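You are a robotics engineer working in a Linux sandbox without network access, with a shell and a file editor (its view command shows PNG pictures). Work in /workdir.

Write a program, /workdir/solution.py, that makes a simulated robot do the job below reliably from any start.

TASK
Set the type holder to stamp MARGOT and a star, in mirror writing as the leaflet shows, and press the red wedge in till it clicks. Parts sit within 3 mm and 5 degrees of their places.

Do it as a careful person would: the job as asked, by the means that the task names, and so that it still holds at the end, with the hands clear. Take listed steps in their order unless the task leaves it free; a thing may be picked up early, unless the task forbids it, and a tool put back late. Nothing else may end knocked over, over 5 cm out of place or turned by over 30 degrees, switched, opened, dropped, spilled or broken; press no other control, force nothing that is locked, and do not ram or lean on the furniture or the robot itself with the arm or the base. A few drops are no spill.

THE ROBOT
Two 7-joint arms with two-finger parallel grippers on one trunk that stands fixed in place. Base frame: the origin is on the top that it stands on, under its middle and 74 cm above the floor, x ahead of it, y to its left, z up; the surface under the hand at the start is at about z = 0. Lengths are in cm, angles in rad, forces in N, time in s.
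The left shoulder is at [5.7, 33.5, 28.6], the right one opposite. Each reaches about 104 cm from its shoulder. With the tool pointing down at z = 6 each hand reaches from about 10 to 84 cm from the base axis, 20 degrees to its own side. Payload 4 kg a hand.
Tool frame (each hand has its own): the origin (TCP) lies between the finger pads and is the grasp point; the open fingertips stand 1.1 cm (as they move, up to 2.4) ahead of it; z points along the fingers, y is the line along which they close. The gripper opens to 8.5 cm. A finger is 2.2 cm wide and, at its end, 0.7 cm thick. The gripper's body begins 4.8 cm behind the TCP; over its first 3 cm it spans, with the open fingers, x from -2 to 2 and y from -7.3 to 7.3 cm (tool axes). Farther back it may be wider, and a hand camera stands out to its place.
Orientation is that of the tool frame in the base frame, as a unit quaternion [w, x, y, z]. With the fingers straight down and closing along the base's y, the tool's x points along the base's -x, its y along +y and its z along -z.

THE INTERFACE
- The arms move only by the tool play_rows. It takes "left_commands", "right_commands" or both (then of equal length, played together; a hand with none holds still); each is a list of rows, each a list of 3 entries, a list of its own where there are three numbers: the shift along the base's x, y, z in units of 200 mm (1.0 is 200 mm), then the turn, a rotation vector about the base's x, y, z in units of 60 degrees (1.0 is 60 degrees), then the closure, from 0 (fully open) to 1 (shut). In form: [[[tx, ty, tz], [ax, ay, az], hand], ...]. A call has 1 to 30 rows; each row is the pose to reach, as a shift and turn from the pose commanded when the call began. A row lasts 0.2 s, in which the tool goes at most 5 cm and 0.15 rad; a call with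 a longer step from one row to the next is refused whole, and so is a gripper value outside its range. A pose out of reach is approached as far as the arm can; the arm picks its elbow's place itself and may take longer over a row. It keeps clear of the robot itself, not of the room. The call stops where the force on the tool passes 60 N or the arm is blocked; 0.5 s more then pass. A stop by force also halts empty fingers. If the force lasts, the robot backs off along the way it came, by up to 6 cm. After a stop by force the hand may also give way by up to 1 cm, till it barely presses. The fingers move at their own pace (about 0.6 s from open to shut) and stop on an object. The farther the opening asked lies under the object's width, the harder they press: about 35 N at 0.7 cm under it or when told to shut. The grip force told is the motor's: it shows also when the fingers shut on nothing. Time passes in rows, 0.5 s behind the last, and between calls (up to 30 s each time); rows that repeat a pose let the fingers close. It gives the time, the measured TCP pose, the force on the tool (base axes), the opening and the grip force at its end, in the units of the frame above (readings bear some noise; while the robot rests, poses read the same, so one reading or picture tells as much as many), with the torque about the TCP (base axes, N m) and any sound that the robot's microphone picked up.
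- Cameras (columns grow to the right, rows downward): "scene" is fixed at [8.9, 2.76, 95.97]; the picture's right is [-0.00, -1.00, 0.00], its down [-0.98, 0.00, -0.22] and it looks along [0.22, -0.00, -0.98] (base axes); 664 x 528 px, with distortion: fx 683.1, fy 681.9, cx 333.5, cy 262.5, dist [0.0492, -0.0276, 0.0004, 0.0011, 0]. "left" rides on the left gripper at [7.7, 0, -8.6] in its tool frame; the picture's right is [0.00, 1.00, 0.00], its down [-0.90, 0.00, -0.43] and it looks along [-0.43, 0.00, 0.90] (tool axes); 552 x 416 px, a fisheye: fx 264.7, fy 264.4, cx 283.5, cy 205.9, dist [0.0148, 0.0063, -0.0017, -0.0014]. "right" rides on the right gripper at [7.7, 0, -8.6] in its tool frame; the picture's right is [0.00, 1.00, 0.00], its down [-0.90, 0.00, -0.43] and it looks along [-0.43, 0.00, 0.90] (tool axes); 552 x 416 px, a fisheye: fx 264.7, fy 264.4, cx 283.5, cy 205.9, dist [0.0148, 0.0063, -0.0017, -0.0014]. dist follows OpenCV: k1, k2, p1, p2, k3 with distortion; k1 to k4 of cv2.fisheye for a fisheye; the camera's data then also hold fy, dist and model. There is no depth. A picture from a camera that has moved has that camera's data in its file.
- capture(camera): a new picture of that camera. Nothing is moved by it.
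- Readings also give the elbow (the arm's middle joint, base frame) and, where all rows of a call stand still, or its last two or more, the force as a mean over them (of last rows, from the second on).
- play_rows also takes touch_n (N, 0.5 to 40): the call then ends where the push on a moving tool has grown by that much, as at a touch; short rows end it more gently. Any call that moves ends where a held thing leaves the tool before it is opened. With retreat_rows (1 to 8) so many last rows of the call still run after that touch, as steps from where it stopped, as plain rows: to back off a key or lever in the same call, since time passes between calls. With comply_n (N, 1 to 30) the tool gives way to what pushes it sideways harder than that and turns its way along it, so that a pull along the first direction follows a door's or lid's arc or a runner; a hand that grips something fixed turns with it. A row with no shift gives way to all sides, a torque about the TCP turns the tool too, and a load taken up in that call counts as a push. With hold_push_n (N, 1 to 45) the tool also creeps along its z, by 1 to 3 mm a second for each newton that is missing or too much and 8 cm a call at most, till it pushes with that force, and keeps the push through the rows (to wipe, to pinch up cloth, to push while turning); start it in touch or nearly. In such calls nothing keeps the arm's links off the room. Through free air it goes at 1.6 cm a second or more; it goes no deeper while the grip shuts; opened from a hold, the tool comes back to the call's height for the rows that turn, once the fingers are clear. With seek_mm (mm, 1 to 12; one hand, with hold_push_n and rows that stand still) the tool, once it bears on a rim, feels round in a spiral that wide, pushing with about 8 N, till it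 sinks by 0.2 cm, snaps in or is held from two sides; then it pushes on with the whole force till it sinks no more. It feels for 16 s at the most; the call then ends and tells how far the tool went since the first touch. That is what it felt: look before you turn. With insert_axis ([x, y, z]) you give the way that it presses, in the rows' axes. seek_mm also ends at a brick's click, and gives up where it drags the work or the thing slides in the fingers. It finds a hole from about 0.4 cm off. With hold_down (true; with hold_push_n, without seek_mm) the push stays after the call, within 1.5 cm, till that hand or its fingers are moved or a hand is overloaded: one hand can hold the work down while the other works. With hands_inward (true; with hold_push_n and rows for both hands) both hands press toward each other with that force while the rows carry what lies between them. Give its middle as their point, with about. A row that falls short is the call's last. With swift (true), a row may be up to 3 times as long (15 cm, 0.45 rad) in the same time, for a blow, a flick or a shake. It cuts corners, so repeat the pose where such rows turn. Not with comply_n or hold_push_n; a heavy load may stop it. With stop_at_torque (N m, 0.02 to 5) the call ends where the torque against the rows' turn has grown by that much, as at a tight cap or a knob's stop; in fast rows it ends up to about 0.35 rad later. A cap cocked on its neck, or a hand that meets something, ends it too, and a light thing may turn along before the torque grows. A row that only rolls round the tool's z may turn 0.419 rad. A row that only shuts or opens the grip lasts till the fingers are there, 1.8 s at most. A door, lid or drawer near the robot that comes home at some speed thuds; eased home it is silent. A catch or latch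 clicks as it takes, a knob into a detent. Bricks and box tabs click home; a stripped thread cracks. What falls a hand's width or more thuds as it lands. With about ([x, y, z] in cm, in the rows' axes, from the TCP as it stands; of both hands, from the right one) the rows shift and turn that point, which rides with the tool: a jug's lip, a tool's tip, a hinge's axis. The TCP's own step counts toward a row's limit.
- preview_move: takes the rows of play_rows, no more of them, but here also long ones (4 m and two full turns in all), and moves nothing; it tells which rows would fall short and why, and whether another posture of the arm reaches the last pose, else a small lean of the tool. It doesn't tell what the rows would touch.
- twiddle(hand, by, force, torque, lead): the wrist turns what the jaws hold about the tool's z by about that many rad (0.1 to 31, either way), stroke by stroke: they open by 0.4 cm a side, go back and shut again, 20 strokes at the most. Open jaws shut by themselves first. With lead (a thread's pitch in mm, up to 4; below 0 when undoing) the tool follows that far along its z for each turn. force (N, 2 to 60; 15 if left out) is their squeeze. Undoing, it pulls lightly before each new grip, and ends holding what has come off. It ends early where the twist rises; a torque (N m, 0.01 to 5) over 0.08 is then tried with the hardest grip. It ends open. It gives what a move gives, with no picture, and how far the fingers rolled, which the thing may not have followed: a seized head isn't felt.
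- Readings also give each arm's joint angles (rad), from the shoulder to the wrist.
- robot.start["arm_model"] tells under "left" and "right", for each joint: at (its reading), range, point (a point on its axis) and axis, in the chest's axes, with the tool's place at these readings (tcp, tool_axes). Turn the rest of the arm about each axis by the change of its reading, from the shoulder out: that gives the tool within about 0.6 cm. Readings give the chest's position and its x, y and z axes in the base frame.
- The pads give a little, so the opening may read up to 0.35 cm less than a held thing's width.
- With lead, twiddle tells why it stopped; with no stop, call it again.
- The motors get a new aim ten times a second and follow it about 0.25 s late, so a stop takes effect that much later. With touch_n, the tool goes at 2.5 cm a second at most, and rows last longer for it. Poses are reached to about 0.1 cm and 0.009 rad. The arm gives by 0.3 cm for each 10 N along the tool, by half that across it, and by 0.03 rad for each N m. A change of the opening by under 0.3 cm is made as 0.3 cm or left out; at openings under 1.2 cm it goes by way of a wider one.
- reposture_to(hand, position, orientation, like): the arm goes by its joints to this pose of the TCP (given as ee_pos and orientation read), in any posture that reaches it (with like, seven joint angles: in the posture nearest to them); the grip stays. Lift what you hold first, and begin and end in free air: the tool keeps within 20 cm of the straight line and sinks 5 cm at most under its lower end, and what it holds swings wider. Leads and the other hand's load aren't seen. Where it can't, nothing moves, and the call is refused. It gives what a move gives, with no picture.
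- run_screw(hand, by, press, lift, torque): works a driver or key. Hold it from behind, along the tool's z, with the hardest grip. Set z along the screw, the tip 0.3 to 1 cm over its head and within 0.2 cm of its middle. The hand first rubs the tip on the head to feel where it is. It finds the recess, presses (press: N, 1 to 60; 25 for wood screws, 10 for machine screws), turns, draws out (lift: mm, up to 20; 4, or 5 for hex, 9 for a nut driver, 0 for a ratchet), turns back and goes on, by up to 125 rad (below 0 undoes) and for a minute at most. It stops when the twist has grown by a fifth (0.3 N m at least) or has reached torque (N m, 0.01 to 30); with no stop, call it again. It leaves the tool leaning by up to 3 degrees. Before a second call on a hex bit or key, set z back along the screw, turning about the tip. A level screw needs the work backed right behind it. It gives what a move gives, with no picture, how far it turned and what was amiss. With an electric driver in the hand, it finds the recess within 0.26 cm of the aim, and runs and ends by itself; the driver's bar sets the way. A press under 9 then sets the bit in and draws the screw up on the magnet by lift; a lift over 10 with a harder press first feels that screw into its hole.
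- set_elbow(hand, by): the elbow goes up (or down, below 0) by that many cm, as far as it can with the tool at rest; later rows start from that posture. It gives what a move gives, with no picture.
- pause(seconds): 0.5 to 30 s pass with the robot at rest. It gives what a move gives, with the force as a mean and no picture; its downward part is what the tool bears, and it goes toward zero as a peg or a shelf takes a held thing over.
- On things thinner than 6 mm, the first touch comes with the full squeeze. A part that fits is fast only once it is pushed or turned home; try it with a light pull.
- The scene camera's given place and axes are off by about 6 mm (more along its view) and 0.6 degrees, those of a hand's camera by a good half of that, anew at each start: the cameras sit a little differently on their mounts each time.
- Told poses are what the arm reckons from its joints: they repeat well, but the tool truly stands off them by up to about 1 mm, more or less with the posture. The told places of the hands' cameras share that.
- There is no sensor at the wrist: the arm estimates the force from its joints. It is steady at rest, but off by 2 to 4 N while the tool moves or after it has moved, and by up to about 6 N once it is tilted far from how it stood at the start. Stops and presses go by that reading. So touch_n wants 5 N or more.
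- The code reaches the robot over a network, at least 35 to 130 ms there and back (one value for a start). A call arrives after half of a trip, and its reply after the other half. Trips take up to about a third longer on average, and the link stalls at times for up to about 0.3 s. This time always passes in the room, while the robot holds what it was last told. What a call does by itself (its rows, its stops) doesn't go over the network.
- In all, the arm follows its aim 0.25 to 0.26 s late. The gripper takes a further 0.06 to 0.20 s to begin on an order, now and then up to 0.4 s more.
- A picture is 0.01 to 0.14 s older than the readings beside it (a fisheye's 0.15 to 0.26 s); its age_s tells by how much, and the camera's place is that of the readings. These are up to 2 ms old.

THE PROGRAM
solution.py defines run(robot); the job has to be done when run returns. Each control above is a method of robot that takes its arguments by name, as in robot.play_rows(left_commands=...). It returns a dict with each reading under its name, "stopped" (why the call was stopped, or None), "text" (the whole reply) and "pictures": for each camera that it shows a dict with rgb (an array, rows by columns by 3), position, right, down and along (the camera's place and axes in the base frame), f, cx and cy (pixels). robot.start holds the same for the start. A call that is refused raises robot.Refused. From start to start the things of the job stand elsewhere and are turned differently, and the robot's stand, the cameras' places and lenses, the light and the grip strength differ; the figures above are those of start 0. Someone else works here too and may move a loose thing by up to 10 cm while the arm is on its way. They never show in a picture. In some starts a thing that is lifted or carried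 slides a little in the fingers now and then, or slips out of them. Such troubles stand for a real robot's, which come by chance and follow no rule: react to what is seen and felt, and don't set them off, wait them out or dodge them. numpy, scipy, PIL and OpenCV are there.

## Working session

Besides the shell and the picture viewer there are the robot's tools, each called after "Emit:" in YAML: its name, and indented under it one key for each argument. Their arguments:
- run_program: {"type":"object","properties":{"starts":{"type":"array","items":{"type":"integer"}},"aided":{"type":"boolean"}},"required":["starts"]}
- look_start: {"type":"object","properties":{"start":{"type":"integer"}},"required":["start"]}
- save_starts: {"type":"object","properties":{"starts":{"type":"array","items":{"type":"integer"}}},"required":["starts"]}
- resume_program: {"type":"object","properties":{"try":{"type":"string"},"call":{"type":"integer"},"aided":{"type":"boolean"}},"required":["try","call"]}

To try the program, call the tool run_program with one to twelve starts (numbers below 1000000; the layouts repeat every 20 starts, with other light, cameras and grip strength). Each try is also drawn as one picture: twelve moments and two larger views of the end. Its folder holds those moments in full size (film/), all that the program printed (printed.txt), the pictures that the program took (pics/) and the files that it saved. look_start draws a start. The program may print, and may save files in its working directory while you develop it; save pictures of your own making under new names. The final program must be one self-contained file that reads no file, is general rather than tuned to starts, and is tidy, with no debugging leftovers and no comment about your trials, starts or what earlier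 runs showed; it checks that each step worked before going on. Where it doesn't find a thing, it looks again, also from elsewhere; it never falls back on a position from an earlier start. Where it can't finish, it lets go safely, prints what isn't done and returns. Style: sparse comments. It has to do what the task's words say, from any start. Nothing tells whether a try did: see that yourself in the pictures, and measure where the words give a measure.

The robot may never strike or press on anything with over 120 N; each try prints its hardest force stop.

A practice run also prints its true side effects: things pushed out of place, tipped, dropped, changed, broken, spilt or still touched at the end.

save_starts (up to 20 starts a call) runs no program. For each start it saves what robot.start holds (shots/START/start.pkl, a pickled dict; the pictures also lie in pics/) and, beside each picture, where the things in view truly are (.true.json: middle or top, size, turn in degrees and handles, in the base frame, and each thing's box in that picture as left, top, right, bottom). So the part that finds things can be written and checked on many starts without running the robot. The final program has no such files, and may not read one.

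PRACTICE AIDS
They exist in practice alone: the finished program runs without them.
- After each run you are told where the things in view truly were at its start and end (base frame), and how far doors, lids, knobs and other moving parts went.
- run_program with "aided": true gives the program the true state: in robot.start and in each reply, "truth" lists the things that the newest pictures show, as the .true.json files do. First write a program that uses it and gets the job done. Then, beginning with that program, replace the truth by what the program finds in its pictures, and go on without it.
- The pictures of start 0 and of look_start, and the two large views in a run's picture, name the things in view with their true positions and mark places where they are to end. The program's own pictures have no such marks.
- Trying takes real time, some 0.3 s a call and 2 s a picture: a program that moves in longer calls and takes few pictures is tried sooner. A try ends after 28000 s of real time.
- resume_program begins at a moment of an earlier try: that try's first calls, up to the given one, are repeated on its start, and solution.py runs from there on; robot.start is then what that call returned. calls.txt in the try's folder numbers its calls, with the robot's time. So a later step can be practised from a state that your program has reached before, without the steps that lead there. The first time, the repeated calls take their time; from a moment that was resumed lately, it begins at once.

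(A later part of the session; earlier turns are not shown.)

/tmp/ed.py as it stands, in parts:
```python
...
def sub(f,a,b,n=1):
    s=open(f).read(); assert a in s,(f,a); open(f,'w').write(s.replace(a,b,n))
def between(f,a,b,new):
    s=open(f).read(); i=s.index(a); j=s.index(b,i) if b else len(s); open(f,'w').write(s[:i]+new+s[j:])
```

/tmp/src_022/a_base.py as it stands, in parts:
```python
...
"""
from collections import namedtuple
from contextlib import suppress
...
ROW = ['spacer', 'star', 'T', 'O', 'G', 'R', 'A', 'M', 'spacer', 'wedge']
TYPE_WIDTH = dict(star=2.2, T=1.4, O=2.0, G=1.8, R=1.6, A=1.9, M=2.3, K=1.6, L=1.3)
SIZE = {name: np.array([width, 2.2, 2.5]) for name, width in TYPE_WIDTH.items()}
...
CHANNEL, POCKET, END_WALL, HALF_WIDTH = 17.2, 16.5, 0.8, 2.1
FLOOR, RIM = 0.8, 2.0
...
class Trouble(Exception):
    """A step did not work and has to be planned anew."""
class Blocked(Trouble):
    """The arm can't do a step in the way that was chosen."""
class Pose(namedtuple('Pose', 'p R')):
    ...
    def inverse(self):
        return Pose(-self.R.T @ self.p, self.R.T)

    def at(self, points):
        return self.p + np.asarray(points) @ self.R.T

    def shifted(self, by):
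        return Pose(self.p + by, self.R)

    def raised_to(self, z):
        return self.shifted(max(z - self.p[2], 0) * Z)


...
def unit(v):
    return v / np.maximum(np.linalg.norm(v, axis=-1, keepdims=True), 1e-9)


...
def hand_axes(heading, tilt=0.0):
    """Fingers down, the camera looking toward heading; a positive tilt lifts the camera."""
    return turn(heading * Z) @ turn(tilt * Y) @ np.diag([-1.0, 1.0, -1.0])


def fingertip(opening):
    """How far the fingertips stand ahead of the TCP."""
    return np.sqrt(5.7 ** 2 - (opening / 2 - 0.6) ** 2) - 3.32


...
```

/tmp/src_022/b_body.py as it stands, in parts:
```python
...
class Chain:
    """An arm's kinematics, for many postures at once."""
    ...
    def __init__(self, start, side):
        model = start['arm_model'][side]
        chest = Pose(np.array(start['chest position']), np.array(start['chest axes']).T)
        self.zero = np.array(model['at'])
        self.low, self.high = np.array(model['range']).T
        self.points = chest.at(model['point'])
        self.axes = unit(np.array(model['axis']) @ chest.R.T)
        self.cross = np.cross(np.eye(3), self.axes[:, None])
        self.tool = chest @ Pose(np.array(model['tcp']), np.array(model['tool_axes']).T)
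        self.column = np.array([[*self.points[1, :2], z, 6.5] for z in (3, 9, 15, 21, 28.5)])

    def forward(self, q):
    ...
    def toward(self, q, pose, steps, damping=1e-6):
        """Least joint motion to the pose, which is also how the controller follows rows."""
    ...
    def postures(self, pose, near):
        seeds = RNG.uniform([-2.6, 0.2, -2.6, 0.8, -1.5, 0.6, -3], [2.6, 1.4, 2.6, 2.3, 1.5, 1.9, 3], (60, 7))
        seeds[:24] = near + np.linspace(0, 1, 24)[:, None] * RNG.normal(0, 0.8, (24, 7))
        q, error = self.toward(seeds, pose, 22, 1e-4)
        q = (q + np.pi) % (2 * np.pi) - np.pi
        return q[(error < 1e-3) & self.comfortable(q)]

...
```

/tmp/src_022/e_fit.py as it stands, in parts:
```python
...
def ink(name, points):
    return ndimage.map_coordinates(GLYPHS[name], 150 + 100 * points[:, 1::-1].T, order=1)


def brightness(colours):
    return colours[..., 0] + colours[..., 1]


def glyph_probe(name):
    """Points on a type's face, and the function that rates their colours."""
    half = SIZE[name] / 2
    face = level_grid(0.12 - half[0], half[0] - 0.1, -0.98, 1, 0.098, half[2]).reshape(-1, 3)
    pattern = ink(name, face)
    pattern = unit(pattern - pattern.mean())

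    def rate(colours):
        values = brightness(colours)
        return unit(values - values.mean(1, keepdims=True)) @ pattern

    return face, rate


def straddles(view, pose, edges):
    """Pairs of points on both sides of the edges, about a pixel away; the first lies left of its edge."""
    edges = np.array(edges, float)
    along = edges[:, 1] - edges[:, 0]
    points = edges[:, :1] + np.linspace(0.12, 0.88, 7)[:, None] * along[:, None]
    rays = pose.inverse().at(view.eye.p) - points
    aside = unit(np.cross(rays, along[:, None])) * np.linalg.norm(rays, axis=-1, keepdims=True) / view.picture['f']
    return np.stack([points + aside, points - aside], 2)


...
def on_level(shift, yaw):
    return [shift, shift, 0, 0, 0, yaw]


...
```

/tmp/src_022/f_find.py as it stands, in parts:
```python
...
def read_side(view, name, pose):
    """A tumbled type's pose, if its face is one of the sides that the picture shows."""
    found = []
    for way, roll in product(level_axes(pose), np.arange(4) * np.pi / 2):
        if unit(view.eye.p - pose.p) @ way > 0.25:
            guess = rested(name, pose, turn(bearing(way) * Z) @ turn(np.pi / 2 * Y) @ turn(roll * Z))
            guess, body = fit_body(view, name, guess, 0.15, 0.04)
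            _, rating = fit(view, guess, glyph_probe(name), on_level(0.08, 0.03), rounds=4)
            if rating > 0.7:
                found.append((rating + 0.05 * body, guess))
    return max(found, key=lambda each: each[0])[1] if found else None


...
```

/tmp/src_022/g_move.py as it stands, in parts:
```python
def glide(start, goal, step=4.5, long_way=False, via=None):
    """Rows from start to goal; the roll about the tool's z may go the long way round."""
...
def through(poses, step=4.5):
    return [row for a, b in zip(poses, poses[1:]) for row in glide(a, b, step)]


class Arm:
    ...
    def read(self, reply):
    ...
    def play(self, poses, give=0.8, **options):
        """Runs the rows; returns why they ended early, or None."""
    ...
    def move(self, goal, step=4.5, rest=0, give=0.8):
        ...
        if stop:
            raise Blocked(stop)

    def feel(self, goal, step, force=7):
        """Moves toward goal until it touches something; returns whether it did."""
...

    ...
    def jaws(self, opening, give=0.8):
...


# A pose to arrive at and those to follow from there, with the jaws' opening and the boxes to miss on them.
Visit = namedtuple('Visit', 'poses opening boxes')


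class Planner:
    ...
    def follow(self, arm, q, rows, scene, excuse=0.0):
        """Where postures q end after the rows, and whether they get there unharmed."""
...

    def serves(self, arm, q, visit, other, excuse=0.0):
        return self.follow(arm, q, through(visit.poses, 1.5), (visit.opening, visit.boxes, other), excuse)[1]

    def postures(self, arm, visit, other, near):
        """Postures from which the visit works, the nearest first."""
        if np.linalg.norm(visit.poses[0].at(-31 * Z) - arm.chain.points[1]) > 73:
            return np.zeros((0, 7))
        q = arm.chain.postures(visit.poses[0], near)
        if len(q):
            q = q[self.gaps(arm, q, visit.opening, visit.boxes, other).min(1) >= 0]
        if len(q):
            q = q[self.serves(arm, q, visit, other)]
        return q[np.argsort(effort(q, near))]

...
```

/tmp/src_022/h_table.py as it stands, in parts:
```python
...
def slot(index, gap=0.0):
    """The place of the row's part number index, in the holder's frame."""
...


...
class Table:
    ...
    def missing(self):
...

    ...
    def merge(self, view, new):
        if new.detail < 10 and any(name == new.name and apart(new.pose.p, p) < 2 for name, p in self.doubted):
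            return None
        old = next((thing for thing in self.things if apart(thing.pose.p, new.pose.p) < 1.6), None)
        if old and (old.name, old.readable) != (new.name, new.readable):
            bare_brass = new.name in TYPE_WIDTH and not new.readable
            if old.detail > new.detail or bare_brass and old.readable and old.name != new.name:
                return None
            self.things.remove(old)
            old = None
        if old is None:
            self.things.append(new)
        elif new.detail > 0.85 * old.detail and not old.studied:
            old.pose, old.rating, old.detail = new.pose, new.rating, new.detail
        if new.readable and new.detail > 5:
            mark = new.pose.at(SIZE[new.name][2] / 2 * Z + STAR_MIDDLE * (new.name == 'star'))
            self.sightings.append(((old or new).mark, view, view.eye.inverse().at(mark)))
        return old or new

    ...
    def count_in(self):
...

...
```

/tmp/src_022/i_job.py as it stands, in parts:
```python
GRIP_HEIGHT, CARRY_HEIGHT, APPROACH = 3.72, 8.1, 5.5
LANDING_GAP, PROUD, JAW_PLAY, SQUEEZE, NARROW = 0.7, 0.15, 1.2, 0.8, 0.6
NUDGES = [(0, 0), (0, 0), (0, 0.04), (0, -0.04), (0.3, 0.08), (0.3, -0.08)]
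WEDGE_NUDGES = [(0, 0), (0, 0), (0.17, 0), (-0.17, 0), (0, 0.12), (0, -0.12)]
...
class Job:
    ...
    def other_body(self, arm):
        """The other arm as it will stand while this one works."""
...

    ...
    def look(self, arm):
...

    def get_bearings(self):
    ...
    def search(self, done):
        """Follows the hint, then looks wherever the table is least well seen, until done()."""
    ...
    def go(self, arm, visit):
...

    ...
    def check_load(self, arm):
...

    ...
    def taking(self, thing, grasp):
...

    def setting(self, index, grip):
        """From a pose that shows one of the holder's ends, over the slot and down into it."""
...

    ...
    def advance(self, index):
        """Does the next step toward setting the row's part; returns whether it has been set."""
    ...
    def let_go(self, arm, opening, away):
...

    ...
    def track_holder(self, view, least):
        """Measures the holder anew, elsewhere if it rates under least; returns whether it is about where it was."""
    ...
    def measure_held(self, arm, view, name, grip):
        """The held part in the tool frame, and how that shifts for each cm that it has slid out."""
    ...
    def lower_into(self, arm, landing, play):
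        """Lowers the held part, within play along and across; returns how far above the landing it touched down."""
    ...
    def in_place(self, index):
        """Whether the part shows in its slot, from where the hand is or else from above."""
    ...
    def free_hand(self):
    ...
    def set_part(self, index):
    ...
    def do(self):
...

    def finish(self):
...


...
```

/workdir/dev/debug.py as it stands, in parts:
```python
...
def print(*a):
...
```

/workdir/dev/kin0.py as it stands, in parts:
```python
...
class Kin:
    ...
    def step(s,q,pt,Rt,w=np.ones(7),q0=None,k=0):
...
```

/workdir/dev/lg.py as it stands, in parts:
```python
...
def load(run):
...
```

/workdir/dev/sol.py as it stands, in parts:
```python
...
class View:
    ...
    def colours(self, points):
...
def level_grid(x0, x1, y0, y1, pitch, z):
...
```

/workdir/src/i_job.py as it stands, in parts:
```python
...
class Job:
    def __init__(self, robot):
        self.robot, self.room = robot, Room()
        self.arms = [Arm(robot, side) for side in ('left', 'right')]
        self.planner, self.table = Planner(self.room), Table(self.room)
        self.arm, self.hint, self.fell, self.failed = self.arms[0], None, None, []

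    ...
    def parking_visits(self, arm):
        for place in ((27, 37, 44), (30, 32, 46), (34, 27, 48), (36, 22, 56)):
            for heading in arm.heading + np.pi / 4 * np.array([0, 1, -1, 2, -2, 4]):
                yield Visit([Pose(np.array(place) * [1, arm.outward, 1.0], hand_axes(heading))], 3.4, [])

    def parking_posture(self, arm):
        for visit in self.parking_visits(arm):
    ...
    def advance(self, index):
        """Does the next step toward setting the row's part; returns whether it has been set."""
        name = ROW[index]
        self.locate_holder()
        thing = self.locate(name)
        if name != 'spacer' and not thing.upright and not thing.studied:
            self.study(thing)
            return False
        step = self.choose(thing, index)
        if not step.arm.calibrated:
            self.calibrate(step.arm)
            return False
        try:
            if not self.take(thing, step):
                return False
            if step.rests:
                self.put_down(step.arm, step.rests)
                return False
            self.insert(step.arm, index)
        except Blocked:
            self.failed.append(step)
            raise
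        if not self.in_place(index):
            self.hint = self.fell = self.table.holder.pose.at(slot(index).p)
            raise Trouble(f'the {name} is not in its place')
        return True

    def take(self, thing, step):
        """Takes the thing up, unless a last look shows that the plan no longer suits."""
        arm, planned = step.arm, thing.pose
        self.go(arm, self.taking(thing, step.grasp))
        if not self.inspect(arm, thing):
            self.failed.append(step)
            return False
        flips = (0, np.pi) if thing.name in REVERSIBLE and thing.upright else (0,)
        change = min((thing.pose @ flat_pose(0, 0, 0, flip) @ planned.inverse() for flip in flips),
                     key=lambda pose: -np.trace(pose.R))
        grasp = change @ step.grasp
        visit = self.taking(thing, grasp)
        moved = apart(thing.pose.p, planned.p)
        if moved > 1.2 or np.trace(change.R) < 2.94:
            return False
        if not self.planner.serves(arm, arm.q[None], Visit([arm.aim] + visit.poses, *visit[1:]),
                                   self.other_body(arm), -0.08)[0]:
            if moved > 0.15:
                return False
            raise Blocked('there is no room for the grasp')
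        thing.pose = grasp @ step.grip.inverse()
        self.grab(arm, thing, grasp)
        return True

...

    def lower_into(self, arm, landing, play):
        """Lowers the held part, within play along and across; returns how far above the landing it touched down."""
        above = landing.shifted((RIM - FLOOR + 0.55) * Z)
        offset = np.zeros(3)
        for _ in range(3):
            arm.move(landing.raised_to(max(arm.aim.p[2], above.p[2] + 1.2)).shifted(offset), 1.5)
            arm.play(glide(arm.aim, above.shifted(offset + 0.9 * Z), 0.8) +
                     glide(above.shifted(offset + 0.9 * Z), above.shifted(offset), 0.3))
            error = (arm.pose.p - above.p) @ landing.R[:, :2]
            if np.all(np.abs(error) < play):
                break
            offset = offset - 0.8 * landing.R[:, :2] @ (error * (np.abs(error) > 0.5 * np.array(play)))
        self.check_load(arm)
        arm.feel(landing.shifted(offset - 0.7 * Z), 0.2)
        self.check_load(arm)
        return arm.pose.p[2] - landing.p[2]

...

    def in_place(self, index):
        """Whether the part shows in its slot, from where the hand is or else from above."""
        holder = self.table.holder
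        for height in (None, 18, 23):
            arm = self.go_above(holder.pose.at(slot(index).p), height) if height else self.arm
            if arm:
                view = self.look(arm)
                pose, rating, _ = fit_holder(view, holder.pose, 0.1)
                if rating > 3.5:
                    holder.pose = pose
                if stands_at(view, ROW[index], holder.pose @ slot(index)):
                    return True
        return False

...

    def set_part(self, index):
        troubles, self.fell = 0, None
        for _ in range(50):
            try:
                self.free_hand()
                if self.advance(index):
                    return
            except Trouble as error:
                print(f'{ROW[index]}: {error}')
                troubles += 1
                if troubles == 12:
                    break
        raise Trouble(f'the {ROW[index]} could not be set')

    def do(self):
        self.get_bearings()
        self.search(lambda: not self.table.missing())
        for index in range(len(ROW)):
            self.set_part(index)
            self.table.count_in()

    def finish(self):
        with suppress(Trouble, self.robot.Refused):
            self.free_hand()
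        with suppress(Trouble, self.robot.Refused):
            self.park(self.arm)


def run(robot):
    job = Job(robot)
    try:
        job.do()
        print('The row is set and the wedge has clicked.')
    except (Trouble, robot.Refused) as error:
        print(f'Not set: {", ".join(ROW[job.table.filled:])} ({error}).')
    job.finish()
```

```bash
cd /workdir/src; cat /tmp/ed.py; cat > /tmp/e1.py <<'EOF'
exec(open('/tmp/ed.py').read())
# column
sub('b_body.py',"[[*self.points[1, :2], z, 6.5] for z in (3, 9, 15, 21, 28.5)])","[[*self.points[1, :2], z, min(4.9 + z / 10, 6.5)] for z in (3, 8, 14, 21, 28.5)])")
# side faces
between('e_fit.py',"def glyph_probe(name):","def straddles(",'''def glyph_probe(name, slanted=False):
    """Points on a type's face, and the function that rates their colours. At a slant, bright brass is near."""
    half = SIZE[name] / 2 - [0.12, 0.12, 0] - slanted * np.array([0.08, 0.08, 0.03])
    face = level_grid(-half[0], half[0] + 0.02, -half[1], half[1] + 0.02, 0.098, half[2]).reshape(-1, 3)
    pattern = ink(name, face)
    pattern = unit(pattern - pattern.mean())

    def rate(colours):
        values = brightness(colours)
        if slanted:
            values = np.minimum(values, np.percentile(values, 80, axis=1, keepdims=True))
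        return unit(values - values.mean(1, keepdims=True)) @ pattern

    return face, rate


''')
sub('f_find.py',"""glyph_probe(name), on_level(0.08, 0.03), rounds=4)
            if rating > 0.7:""","""glyph_probe(name, slanted=True), on_level(0.08, 0.03), rounds=4)
            if rating > 0.64:""")
# parking
sub('g_move.py',"""# A pose to arrive at and those to follow from there, with the jaws' opening and the boxes to miss on them.
Visit = namedtuple('Visit', 'poses opening boxes')""","""# A pose to arrive at and those to follow from there, with the jaws' opening and the boxes to miss on them.
# aside: the elbow has to stay on its own side.
Visit = namedtuple('Visit', 'poses opening boxes aside', defaults=[False])""")
between('g_move.py',"    def serves(self","    def postures(self, arm, visit",'''    def serves(self, arm, q, visit, other):
        q, fine = self.follow(arm, q, through(visit.poses, 1.5), (visit.opening, visit.boxes, other))
        return fine & (arm.chain.forward(q)[2][:, 3, 1] * arm.outward > 31) if visit.aside else fine

    def keeps_clear(self, arm, visit, other):
        """Whether the visit has room from where the arm has come to stand; its links may use up their margin."""
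        track = [arm.q[None]]
        for pose in through([arm.aim] + visit.poses, 0.8):
            track.append(arm.chain.toward(track[-1], pose, 3)[0])
        gaps = self.gaps(arm, np.vstack(track), visit.opening, visit.boxes, other).min(0)
        return gaps[:len(Chain.LINKS)].min() > -1.2 and gaps[len(Chain.LINKS):].min() > -0.08

''')
sub('i_job.py',"hand_axes(heading))], 3.4, [])\n\n    def parking_posture","hand_axes(heading))], 3.4, [], aside=True)\n\n    def parking_posture")
sub('i_job.py',"""        if not self.planner.serves(arm, arm.q[None], Visit([arm.aim] + visit.poses, *visit[1:]),
                                   self.other_body(arm), -0.08)[0]:""","""        if not self.planner.keeps_clear(arm, self.taking(thing, grasp), self.other_body(arm)):""")
sub('i_job.py',"""        visit = self.taking(thing, grasp)
        moved =""","""        moved =""")
# merging
sub('h_table.py',"""            bare_brass = new.name in TYPE_WIDTH and not new.readable
            if old.detail > new.detail or bare_brass and old.readable and old.name != new.name:
                return None""","""            rival = old.readable and new.name in TYPE_WIDTH and new.name != old.name
            if old.detail > new.detail or rival and (not new.readable or new.rating < min(old.rating, 0.95) - 0.02):
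                return None""")
# wedge
between('i_job.py',"    def lower_into(self","    def in_place(self",'''    def lower_into(self, arm, landing, clear, play):
        """Lowers the held part; returns how far above the landing it touched down.

        The hand is first brought to within play, along and across, at the height clear above the landing.
        """
        above, offset = landing.shifted(clear * Z), np.zeros(3)
        for _ in range(3):
            arm.move(landing.raised_to(max(arm.aim.p[2], above.p[2] + 1.2)).shifted(offset), 1.5)
            arm.play(glide(arm.aim, above.shifted(offset + 0.9 * Z), 0.8) +
                     glide(above.shifted(offset + 0.9 * Z), above.shifted(offset), 0.3))
            error = (arm.pose.p - above.p) @ landing.R[:, :2]
            if np.all(np.abs(error) < play):
                break
            offset = offset - 0.8 * landing.R[:, :2] @ (error * (np.abs(error) > 0.5 * np.array(play)))
        self.check_load(arm)
        arm.feel(landing.shifted(offset - 0.7 * Z), 0.2)
        self.check_load(arm)
        return arm.pose.p[2] - landing.p[2]

    def insert(self, arm, index):
        name, grip = ROW[index], arm.load.grip
        nudges = list(WEDGE_NUDGES if name == 'wedge' else NUDGES)
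        steady = True
        for _ in range(9):
            self.go(arm, self.setting(index, grip))
            view = self.look(arm)
            steady = self.track_holder(view, 3.2 if steady else 2.0)
            if not steady:
                continue
            held, slip = self.measure_held(arm, view, name, grip)
            place = self.table.holder.pose @ slot(index, LANDING_GAP)
            landing = place.shifted(place.R @ [*nudges.pop(0), 0]) @ held.inverse()
            arm.heard.clear()
            if name == 'wedge':
                if self.lower_into(arm, landing, 2.45, (0.06, 0.04)) < 1.8 and self.press(arm, landing):
                    break
            else:
                high = self.lower_into(arm, landing, 1.75, (0.3, 0.025))
                if high < 0.8:
                    self.close_up(arm, index, held.shifted(slip * max(high, 0)))
                    break
            # A part that rises right beside the row drags its neighbour along.
            arm.move(arm.aim.shifted(place.R @ [0.3, 0, 0.3]), 0.15)
            arm.move(arm.aim.raised_to(CARRY_HEIGHT), 1.5)
            if not nudges:
                self.row_in_doubt = index > 0
                raise Blocked(f'the {name} does not go into the holder')
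        else:
            raise Trouble('the holder does not stay put')
        self.let_go(arm, SIZE[name][1] + 0.9, arm.aim.raised_to(9.5))
        if name == 'wedge' and not arm.clicked:
            self.press_from_above(arm)

    def close_up(self, arm, index, held):
        """Slides the held part along the channel up to the row; the last one takes out the row's slack."""
        holder = self.table.holder.pose
        home = holder @ slot(index, -0.15 if ROW[index + 1] == 'wedge' else -0.03) @ held.inverse()
        start = arm.aim.shifted(0.12 * Z)
        way = ((home.p - arm.pose.p) @ holder.R[:, 0]) * holder.R[:, 0]
        arm.play([start] + glide(start, start.shifted(way), 0.2))

    def press(self, arm, home):
        """Pushes the wedge harder step by step until it clicks, then eases off; returns whether it is in the pocket."""
        def under(depth):
            return Pose(arm.aim.p * [1, 1, 0] + (arm.pose.p[2] - depth) * Z, arm.aim.R)

        for depth in (0.9, 1.1, 1.4, 1.7, 2.0):
            arm.play(glide(arm.aim, under(depth), 0.25), give=2.5)
            sunk = arm.pose.p[2] < home.p[2] + 0.45
            if arm.clicked or arm.push > 35 or not sunk:
                break
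        arm.move(under(0.15), 0.3)
        return arm.clicked or sunk

    def press_from_above(self, arm):
        """A weak grip slides along the wedge before that clicks; the shut fingertips on its top do not."""
        top = self.table.holder.pose.at([POCKET + 0.45, 0, FLOOR + SIZE['wedge'][2]])
        home = Pose(top + fingertip(NARROW) * Z, arm.aim.R)
        arm.jaws(NARROW)
        arm.move(home.shifted(2 * Z), 1.2)
        if arm.feel(home.shifted(-0.6 * Z), 0.2):
            self.press(arm, home)
        arm.move(arm.aim.raised_to(9.5), 2)
        arm.jaws(3.4)

''')
sub('i_job.py',"""        if not self.in_place(index):
            self.hint = self.fell = self.table.holder.pose.at(slot(index).p)
            raise Trouble(f'the {name} is not in its place')
        return True
""","""        if name == 'wedge' and not step.arm.clicked or not self.in_place(index):
            self.hint = self.fell = self.table.holder.pose.at(slot(index).p)
            raise Trouble(f'the {name} is not home')
        return True

    def check_row(self):
        """Gives up the row's last part if that has left its place, so that it is taken out and set anew."""
        self.row_in_doubt, last = False, self.table.filled - 1
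        if self.table.holder and not self.in_place(last):
            self.table.filled, self.fell = last, self.table.holder.pose.at(slot(last + 1).p)
""")
between('i_job.py',"    def set_part(self","    def finish(self",'''    def do(self):
        self.get_bearings()
        self.search(lambda: not self.table.missing())
        steps, troubles = Counter(), Counter()
        while self.table.filled < len(ROW):
            index = self.table.filled
            steps[index] += 1
            if steps[index] > 60 or troubles[index] > 14:
                raise Trouble(f'the {ROW[index]} could not be set')
            try:
                self.free_hand()
                if self.row_in_doubt:
                    self.check_row()
                elif self.advance(index):
                    self.table.count_in()
                    self.fell = None
            except Trouble as error:
                print(f'{ROW[index]}: {error}')
                troubles[index] += 1

''')
sub('i_job.py',"self.arm, self.hint, self.fell, self.failed = self.arms[0], None, None, []","self.arm, self.hint, self.fell = self.arms[0], None, None\n        self.failed, self.row_in_doubt = [], False")
sub('a_base.py',"from collections import namedtuple","from collections import Counter, namedtuple")
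EOF
python3 /tmp/e1.py; cd ../dev; python3 build.py; python3 mock.py 19 4 2>&1 | tail; cat all.sh
```

```text
import os
os.chdir('/workdir/src')
def sub(f,a,b,n=1):
    s=open(f).read(); assert a in s,(f,a); open(f,'w').write(s.replace(a,b,n))
def between(f,a,b,new):
    s=open(f).read(); i=s.index(a); j=s.index(b,i) if b else len(s); open(f,'w').write(s[:i]+new+s[j:])
=== start 19
The row is set and the wedge has clicked.
RESULT 19 OK clock 284 calls 201 pics 42 reposes 5 cpu 35 hits 0
=== start 4
The row is set and the wedge has clicked.
RESULT 4 OK clock 490 calls 281 pics 47 reposes 18 cpu 48 hits 0
#!/bin/bash
# all.sh [mock options]
cd /workdir/dev; python3 build.py
python3 mock.py 0 2 4 6 8 10 12 14 16 18 "$@" > /tmp/ma.txt 2>&1 &
python3 mock.py 1 3 5 7 9 11 13 15 17 19 "$@" > /tmp/mb.txt 2>&1; wait
cat /tmp/ma.txt /tmp/mb.txt | grep -v -E '^(=== |The row is set)' | cut -c1-200  File "/tmp/e1.py", line 151
    """Gives up the row's last part if that has left its place, so that it is taken out and set anew."""
                       ^
SyntaxError: unterminated string literal (detected at line 151)
```

```bash
cat -n /tmp/e1.py | sed -n 1,330p
```

```text
     1	exec(open('/tmp/ed.py').read())
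     2	# column
     3	sub('b_body.py',"[[*self.points[1, :2], z, 6.5] for z in (3, 9, 15, 21, 28.5)])","[[*self.points[1, :2], z, min(4.9 + z / 10, 6.5)] for z in (3, 8, 14, 21, 28.5)])")
     4	# side faces
     5	between('e_fit.py',"def glyph_probe(name):","def straddles(",'''def glyph_probe(name, slanted=False):
     6	    """Points on a type's face, and the function that rates their colours. At a slant, bright brass is near."""
     7	    half = SIZE[name] / 2 - [0.12, 0.12, 0] - slanted * np.array([0.08, 0.08, 0.03])
     8	    face = level_grid(-half[0], half[0] + 0.02, -half[1], half[1] + 0.02, 0.098, half[2]).reshape(-1, 3)
     9	    pattern = ink(name, face)
    10	    pattern = unit(pattern - pattern.mean())
    11	
    12	    def rate(colours):
    13	        values = brightness(colours)
    14	        if slanted:
    15	            values = np.minimum(values, np.percentile(values, 80, axis=1, keepdims=True))
    16	        return unit(values - values.mean(1, keepdims=True)) @ pattern
    17	
    18	    return face, rate
    19	
    20	
    21	''')
    22	sub('f_find.py',"""glyph_probe(name), on_level(0.08, 0.03), rounds=4)
    23	            if rating > 0.7:""","""glyph_probe(name, slanted=True), on_level(0.08, 0.03), rounds=4)
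    24	            if rating > 0.64:""")
    25	# parking
    26	sub('g_move.py',"""# A pose to arrive at and those to follow from there, with the jaws' opening and the boxes to miss on them.
    27	Visit = namedtuple('Visit', 'poses opening boxes')""","""# A pose to arrive at and those to follow from there, with the jaws' opening and the boxes to miss on them.
    28	# aside: the elbow has to stay on its own side.
    29	Visit = namedtuple('Visit', 'poses opening boxes aside', defaults=[False])""")
    30	between('g_move.py',"    def serves(self","    def postures(self, arm, visit",'''    def serves(self, arm, q, visit, other):
    31	        q, fine = self.follow(arm, q, through(visit.poses, 1.5), (visit.opening, visit.boxes, other))
    32	        return fine & (arm.chain.forward(q)[2][:, 3, 1] * arm.outward > 31) if visit.aside else fine
    33	
    34	    def keeps_clear(self, arm, visit, other):
    35	        """Whether the visit has room from where the arm has come to stand; its links may use up their margin."""
    36	        track = [arm.q[None]]
    37	        for pose in through([arm.aim] + visit.poses, 0.8):
    38	            track.append(arm.chain.toward(track[-1], pose, 3)[0])
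    39	        gaps = self.gaps(arm, np.vstack(track), visit.opening, visit.boxes, other).min(0)
    40	        return gaps[:len(Chain.LINKS)].min() > -1.2 and gaps[len(Chain.LINKS):].min() > -0.08
    41	
    42	''')
    43	sub('i_job.py',"hand_axes(heading))], 3.4, [])\n\n    def parking_posture","hand_axes(heading))], 3.4, [], aside=True)\n\n    def parking_posture")
    44	sub('i_job.py',"""        if not self.planner.serves(arm, arm.q[None], Visit([arm.aim] + visit.poses, *visit[1:]),
    45	                                   self.other_body(arm), -0.08)[0]:""","""        if not self.planner.keeps_clear(arm, self.taking(thing, grasp), self.other_body(arm)):""")
    46	sub('i_job.py',"""        visit = self.taking(thing, grasp)
    47	        moved =""","""        moved =""")
    48	# merging
    49	sub('h_table.py',"""            bare_brass = new.name in TYPE_WIDTH and not new.readable
    50	            if old.detail > new.detail or bare_brass and old.readable and old.name != new.name:
    51	                return None""","""            rival = old.readable and new.name in TYPE_WIDTH and new.name != old.name
    52	            if old.detail > new.detail or rival and (not new.readable or new.rating < min(old.rating, 0.95) - 0.02):
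    53	                return None""")
    54	# wedge
    55	between('i_job.py',"    def lower_into(self","    def in_place(self",'''    def lower_into(self, arm, landing, clear, play):
    56	        """Lowers the held part; returns how far above the landing it touched down.
    57	
    58	        The hand is first brought to within play, along and across, at the height clear above the landing.
    59	        """
    60	        above, offset = landing.shifted(clear * Z), np.zeros(3)
    61	        for _ in range(3):
    62	            arm.move(landing.raised_to(max(arm.aim.p[2], above.p[2] + 1.2)).shifted(offset), 1.5)
    63	            arm.play(glide(arm.aim, above.shifted(offset + 0.9 * Z), 0.8) +
    64	                     glide(above.shifted(offset + 0.9 * Z), above.shifted(offset), 0.3))
    65	            error = (arm.pose.p - above.p) @ landing.R[:, :2]
    66	            if np.all(np.abs(error) < play):
    67	                break
    68	            offset = offset - 0.8 * landing.R[:, :2] @ (error * (np.abs(error) > 0.5 * np.array(play)))
    69	        self.check_load(arm)
    70	        arm.feel(landing.shifted(offset - 0.7 * Z), 0.2)
    71	        self.check_load(arm)
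    72	        return arm.pose.p[2] - landing.p[2]
    73	
    74	    def insert(self, arm, index):
    75	        name, grip = ROW[index], arm.load.grip
    76	        nudges = list(WEDGE_NUDGES if name == 'wedge' else NUDGES)
    77	        steady = True
    78	        for _ in range(9):
    79	            self.go(arm, self.setting(index, grip))
    80	            view = self.look(arm)
    81	            steady = self.track_holder(view, 3.2 if steady else 2.0)
    82	            if not steady:
    83	                continue
    84	            held, slip = self.measure_held(arm, view, name, grip)
    85	            place = self.table.holder.pose @ slot(index, LANDING_GAP)
    86	            landing = place.shifted(place.R @ [*nudges.pop(0), 0]) @ held.inverse()
    87	            arm.heard.clear()
    88	            if name == 'wedge':
    89	                if self.lower_into(arm, landing, 2.45, (0.06, 0.04)) < 1.8 and self.press(arm, landing):
    90	                    break
    91	            else:
    92	                high = self.lower_into(arm, landing, 1.75, (0.3, 0.025))
    93	                if high < 0.8:
    94	                    self.close_up(arm, index, held.shifted(slip * max(high, 0)))
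    95	                    break
    96	            # A part that rises right beside the row drags its neighbour along.
    97	            arm.move(arm.aim.shifted(place.R @ [0.3, 0, 0.3]), 0.15)
    98	            arm.move(arm.aim.raised_to(CARRY_HEIGHT), 1.5)
    99	            if not nudges:
   100	                self.row_in_doubt = index > 0
   101	                raise Blocked(f'the {name} does not go into the holder')
   102	        else:
   103	            raise Trouble('the holder does not stay put')
   104	        self.let_go(arm, SIZE[name][1] + 0.9, arm.aim.raised_to(9.5))
   105	        if name == 'wedge' and not arm.clicked:
   106	            self.press_from_above(arm)
   107	
   108	    def close_up(self, arm, index, held):
   109	        """Slides the held part along the channel up to the row; the last one takes out the row's slack."""
   110	        holder = self.table.holder.pose
   111	        home = holder @ slot(index, -0.15 if ROW[index + 1] == 'wedge' else -0.03) @ held.inverse()
   112	        start = arm.aim.shifted(0.12 * Z)
   113	        way = ((home.p - arm.pose.p) @ holder.R[:, 0]) * holder.R[:, 0]
   114	        arm.play([start] + glide(start, start.shifted(way), 0.2))
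   115	
   116	    def press(self, arm, home):
   117	        """Pushes the wedge harder step by step until it clicks, then eases off; returns whether it is in the pocket."""
   118	        def under(depth):
   119	            return Pose(arm.aim.p * [1, 1, 0] + (arm.pose.p[2] - depth) * Z, arm.aim.R)
   120	
   121	        for depth in (0.9, 1.1, 1.4, 1.7, 2.0):
   122	            arm.play(glide(arm.aim, under(depth), 0.25), give=2.5)
   123	            sunk = arm.pose.p[2] < home.p[2] + 0.45
   124	            if arm.clicked or arm.push > 35 or not sunk:
   125	                break
   126	        arm.move(under(0.15), 0.3)
   127	        return arm.clicked or sunk
   128	
   129	    def press_from_above(self, arm):
   130	        """A weak grip slides along the wedge before that clicks; the shut fingertips on its top do not."""
   131	        top = self.table.holder.pose.at([POCKET + 0.45, 0, FLOOR + SIZE['wedge'][2]])
   132	        home = Pose(top + fingertip(NARROW) * Z, arm.aim.R)
   133	        arm.jaws(NARROW)
   134	        arm.move(home.shifted(2 * Z), 1.2)
   135	        if arm.feel(home.shifted(-0.6 * Z), 0.2):
   136	            self.press(arm, home)
   137	        arm.move(arm.aim.raised_to(9.5), 2)
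   138	        arm.jaws(3.4)
   139	
   140	''')
   141	sub('i_job.py',"""        if not self.in_place(index):
   142	            self.hint = self.fell = self.table.holder.pose.at(slot(index).p)
   143	            raise Trouble(f'the {name} is not in its place')
   144	        return True
   145	""","""        if name == 'wedge' and not step.arm.clicked or not self.in_place(index):
   146	            self.hint = self.fell = self.table.holder.pose.at(slot(index).p)
   147	            raise Trouble(f'the {name} is not home')
   148	        return True
   149	
   150	    def check_row(self):
   151	        """Gives up the row's last part if that has left its place, so that it is taken out and set anew."""
   152	        self.row_in_doubt, last = False, self.table.filled - 1
   153	        if self.table.holder and not self.in_place(last):
   154	            self.table.filled, self.fell = last, self.table.holder.pose.at(slot(last + 1).p)
   155	""")
   156	between('i_job.py',"    def set_part(self","    def finish(self",'''    def do(self):
   157	        self.get_bearings()
   158	        self.search(lambda: not self.table.missing())
   159	        steps, troubles = Counter(), Counter()
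   160	        while self.table.filled < len(ROW):
   161	            index = self.table.filled
   162	            steps[index] += 1
   163	            if steps[index] > 60 or troubles[index] > 14:
   164	                raise Trouble(f'the {ROW[index]} could not be set')
   165	            try:
   166	                self.free_hand()
   167	                if self.row_in_doubt:
   168	                    self.check_row()
   169	                elif self.advance(index):
   170	                    self.table.count_in()
   171	                    self.fell = None
   172	            except Trouble as error:
   173	                print(f'{ROW[index]}: {error}')
   174	                troubles[index] += 1
   175	
   176	''')
   177	sub('i_job.py',"self.arm, self.hint, self.fell, self.failed = self.arms[0], None, None, []","self.arm, self.hint, self.fell = self.arms[0], None, None\n        self.failed, self.row_in_doubt = [], False")
   178	sub('a_base.py',"from collections import namedtuple","from collections import Counter, namedtuple")
```

```bash
cd /workdir; wc -l src/*; cat /tmp/ed.py; cat dev/build.py
```

```text
   86 src/a_base.py
   75 src/b_body.py
   85 src/c_view.py
   73 src/d_room.py
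  230 src/e_fit.py
  230 src/f_find.py
  237 src/g_move.py
  144 src/h_table.py
  650 src/i_job.py
 1810 total
import os
os.chdir('/workdir/src')
def sub(f,a,b,n=1):
    s=open(f).read(); assert a in s,(f,a); open(f,'w').write(s.replace(a,b,n))
def between(f,a,b,new):
    s=open(f).read(); i=s.index(a); j=s.index(b,i) if b else len(s); open(f,'w').write(s[:i]+new+s[j:])
import glob,sys
src=''.join(open(f).read() for f in sorted(glob.glob('/workdir/src/[a-z]_*.py')))
open('/workdir/dev/sol.py','w').write(src)
if len(sys.argv)>1:
    extra=''.join(open(f'/workdir/dev/{n}.py').read() for n in sys.argv[1:] if n!='final')
    open('/workdir/solution.py','w').write(src+extra)
```

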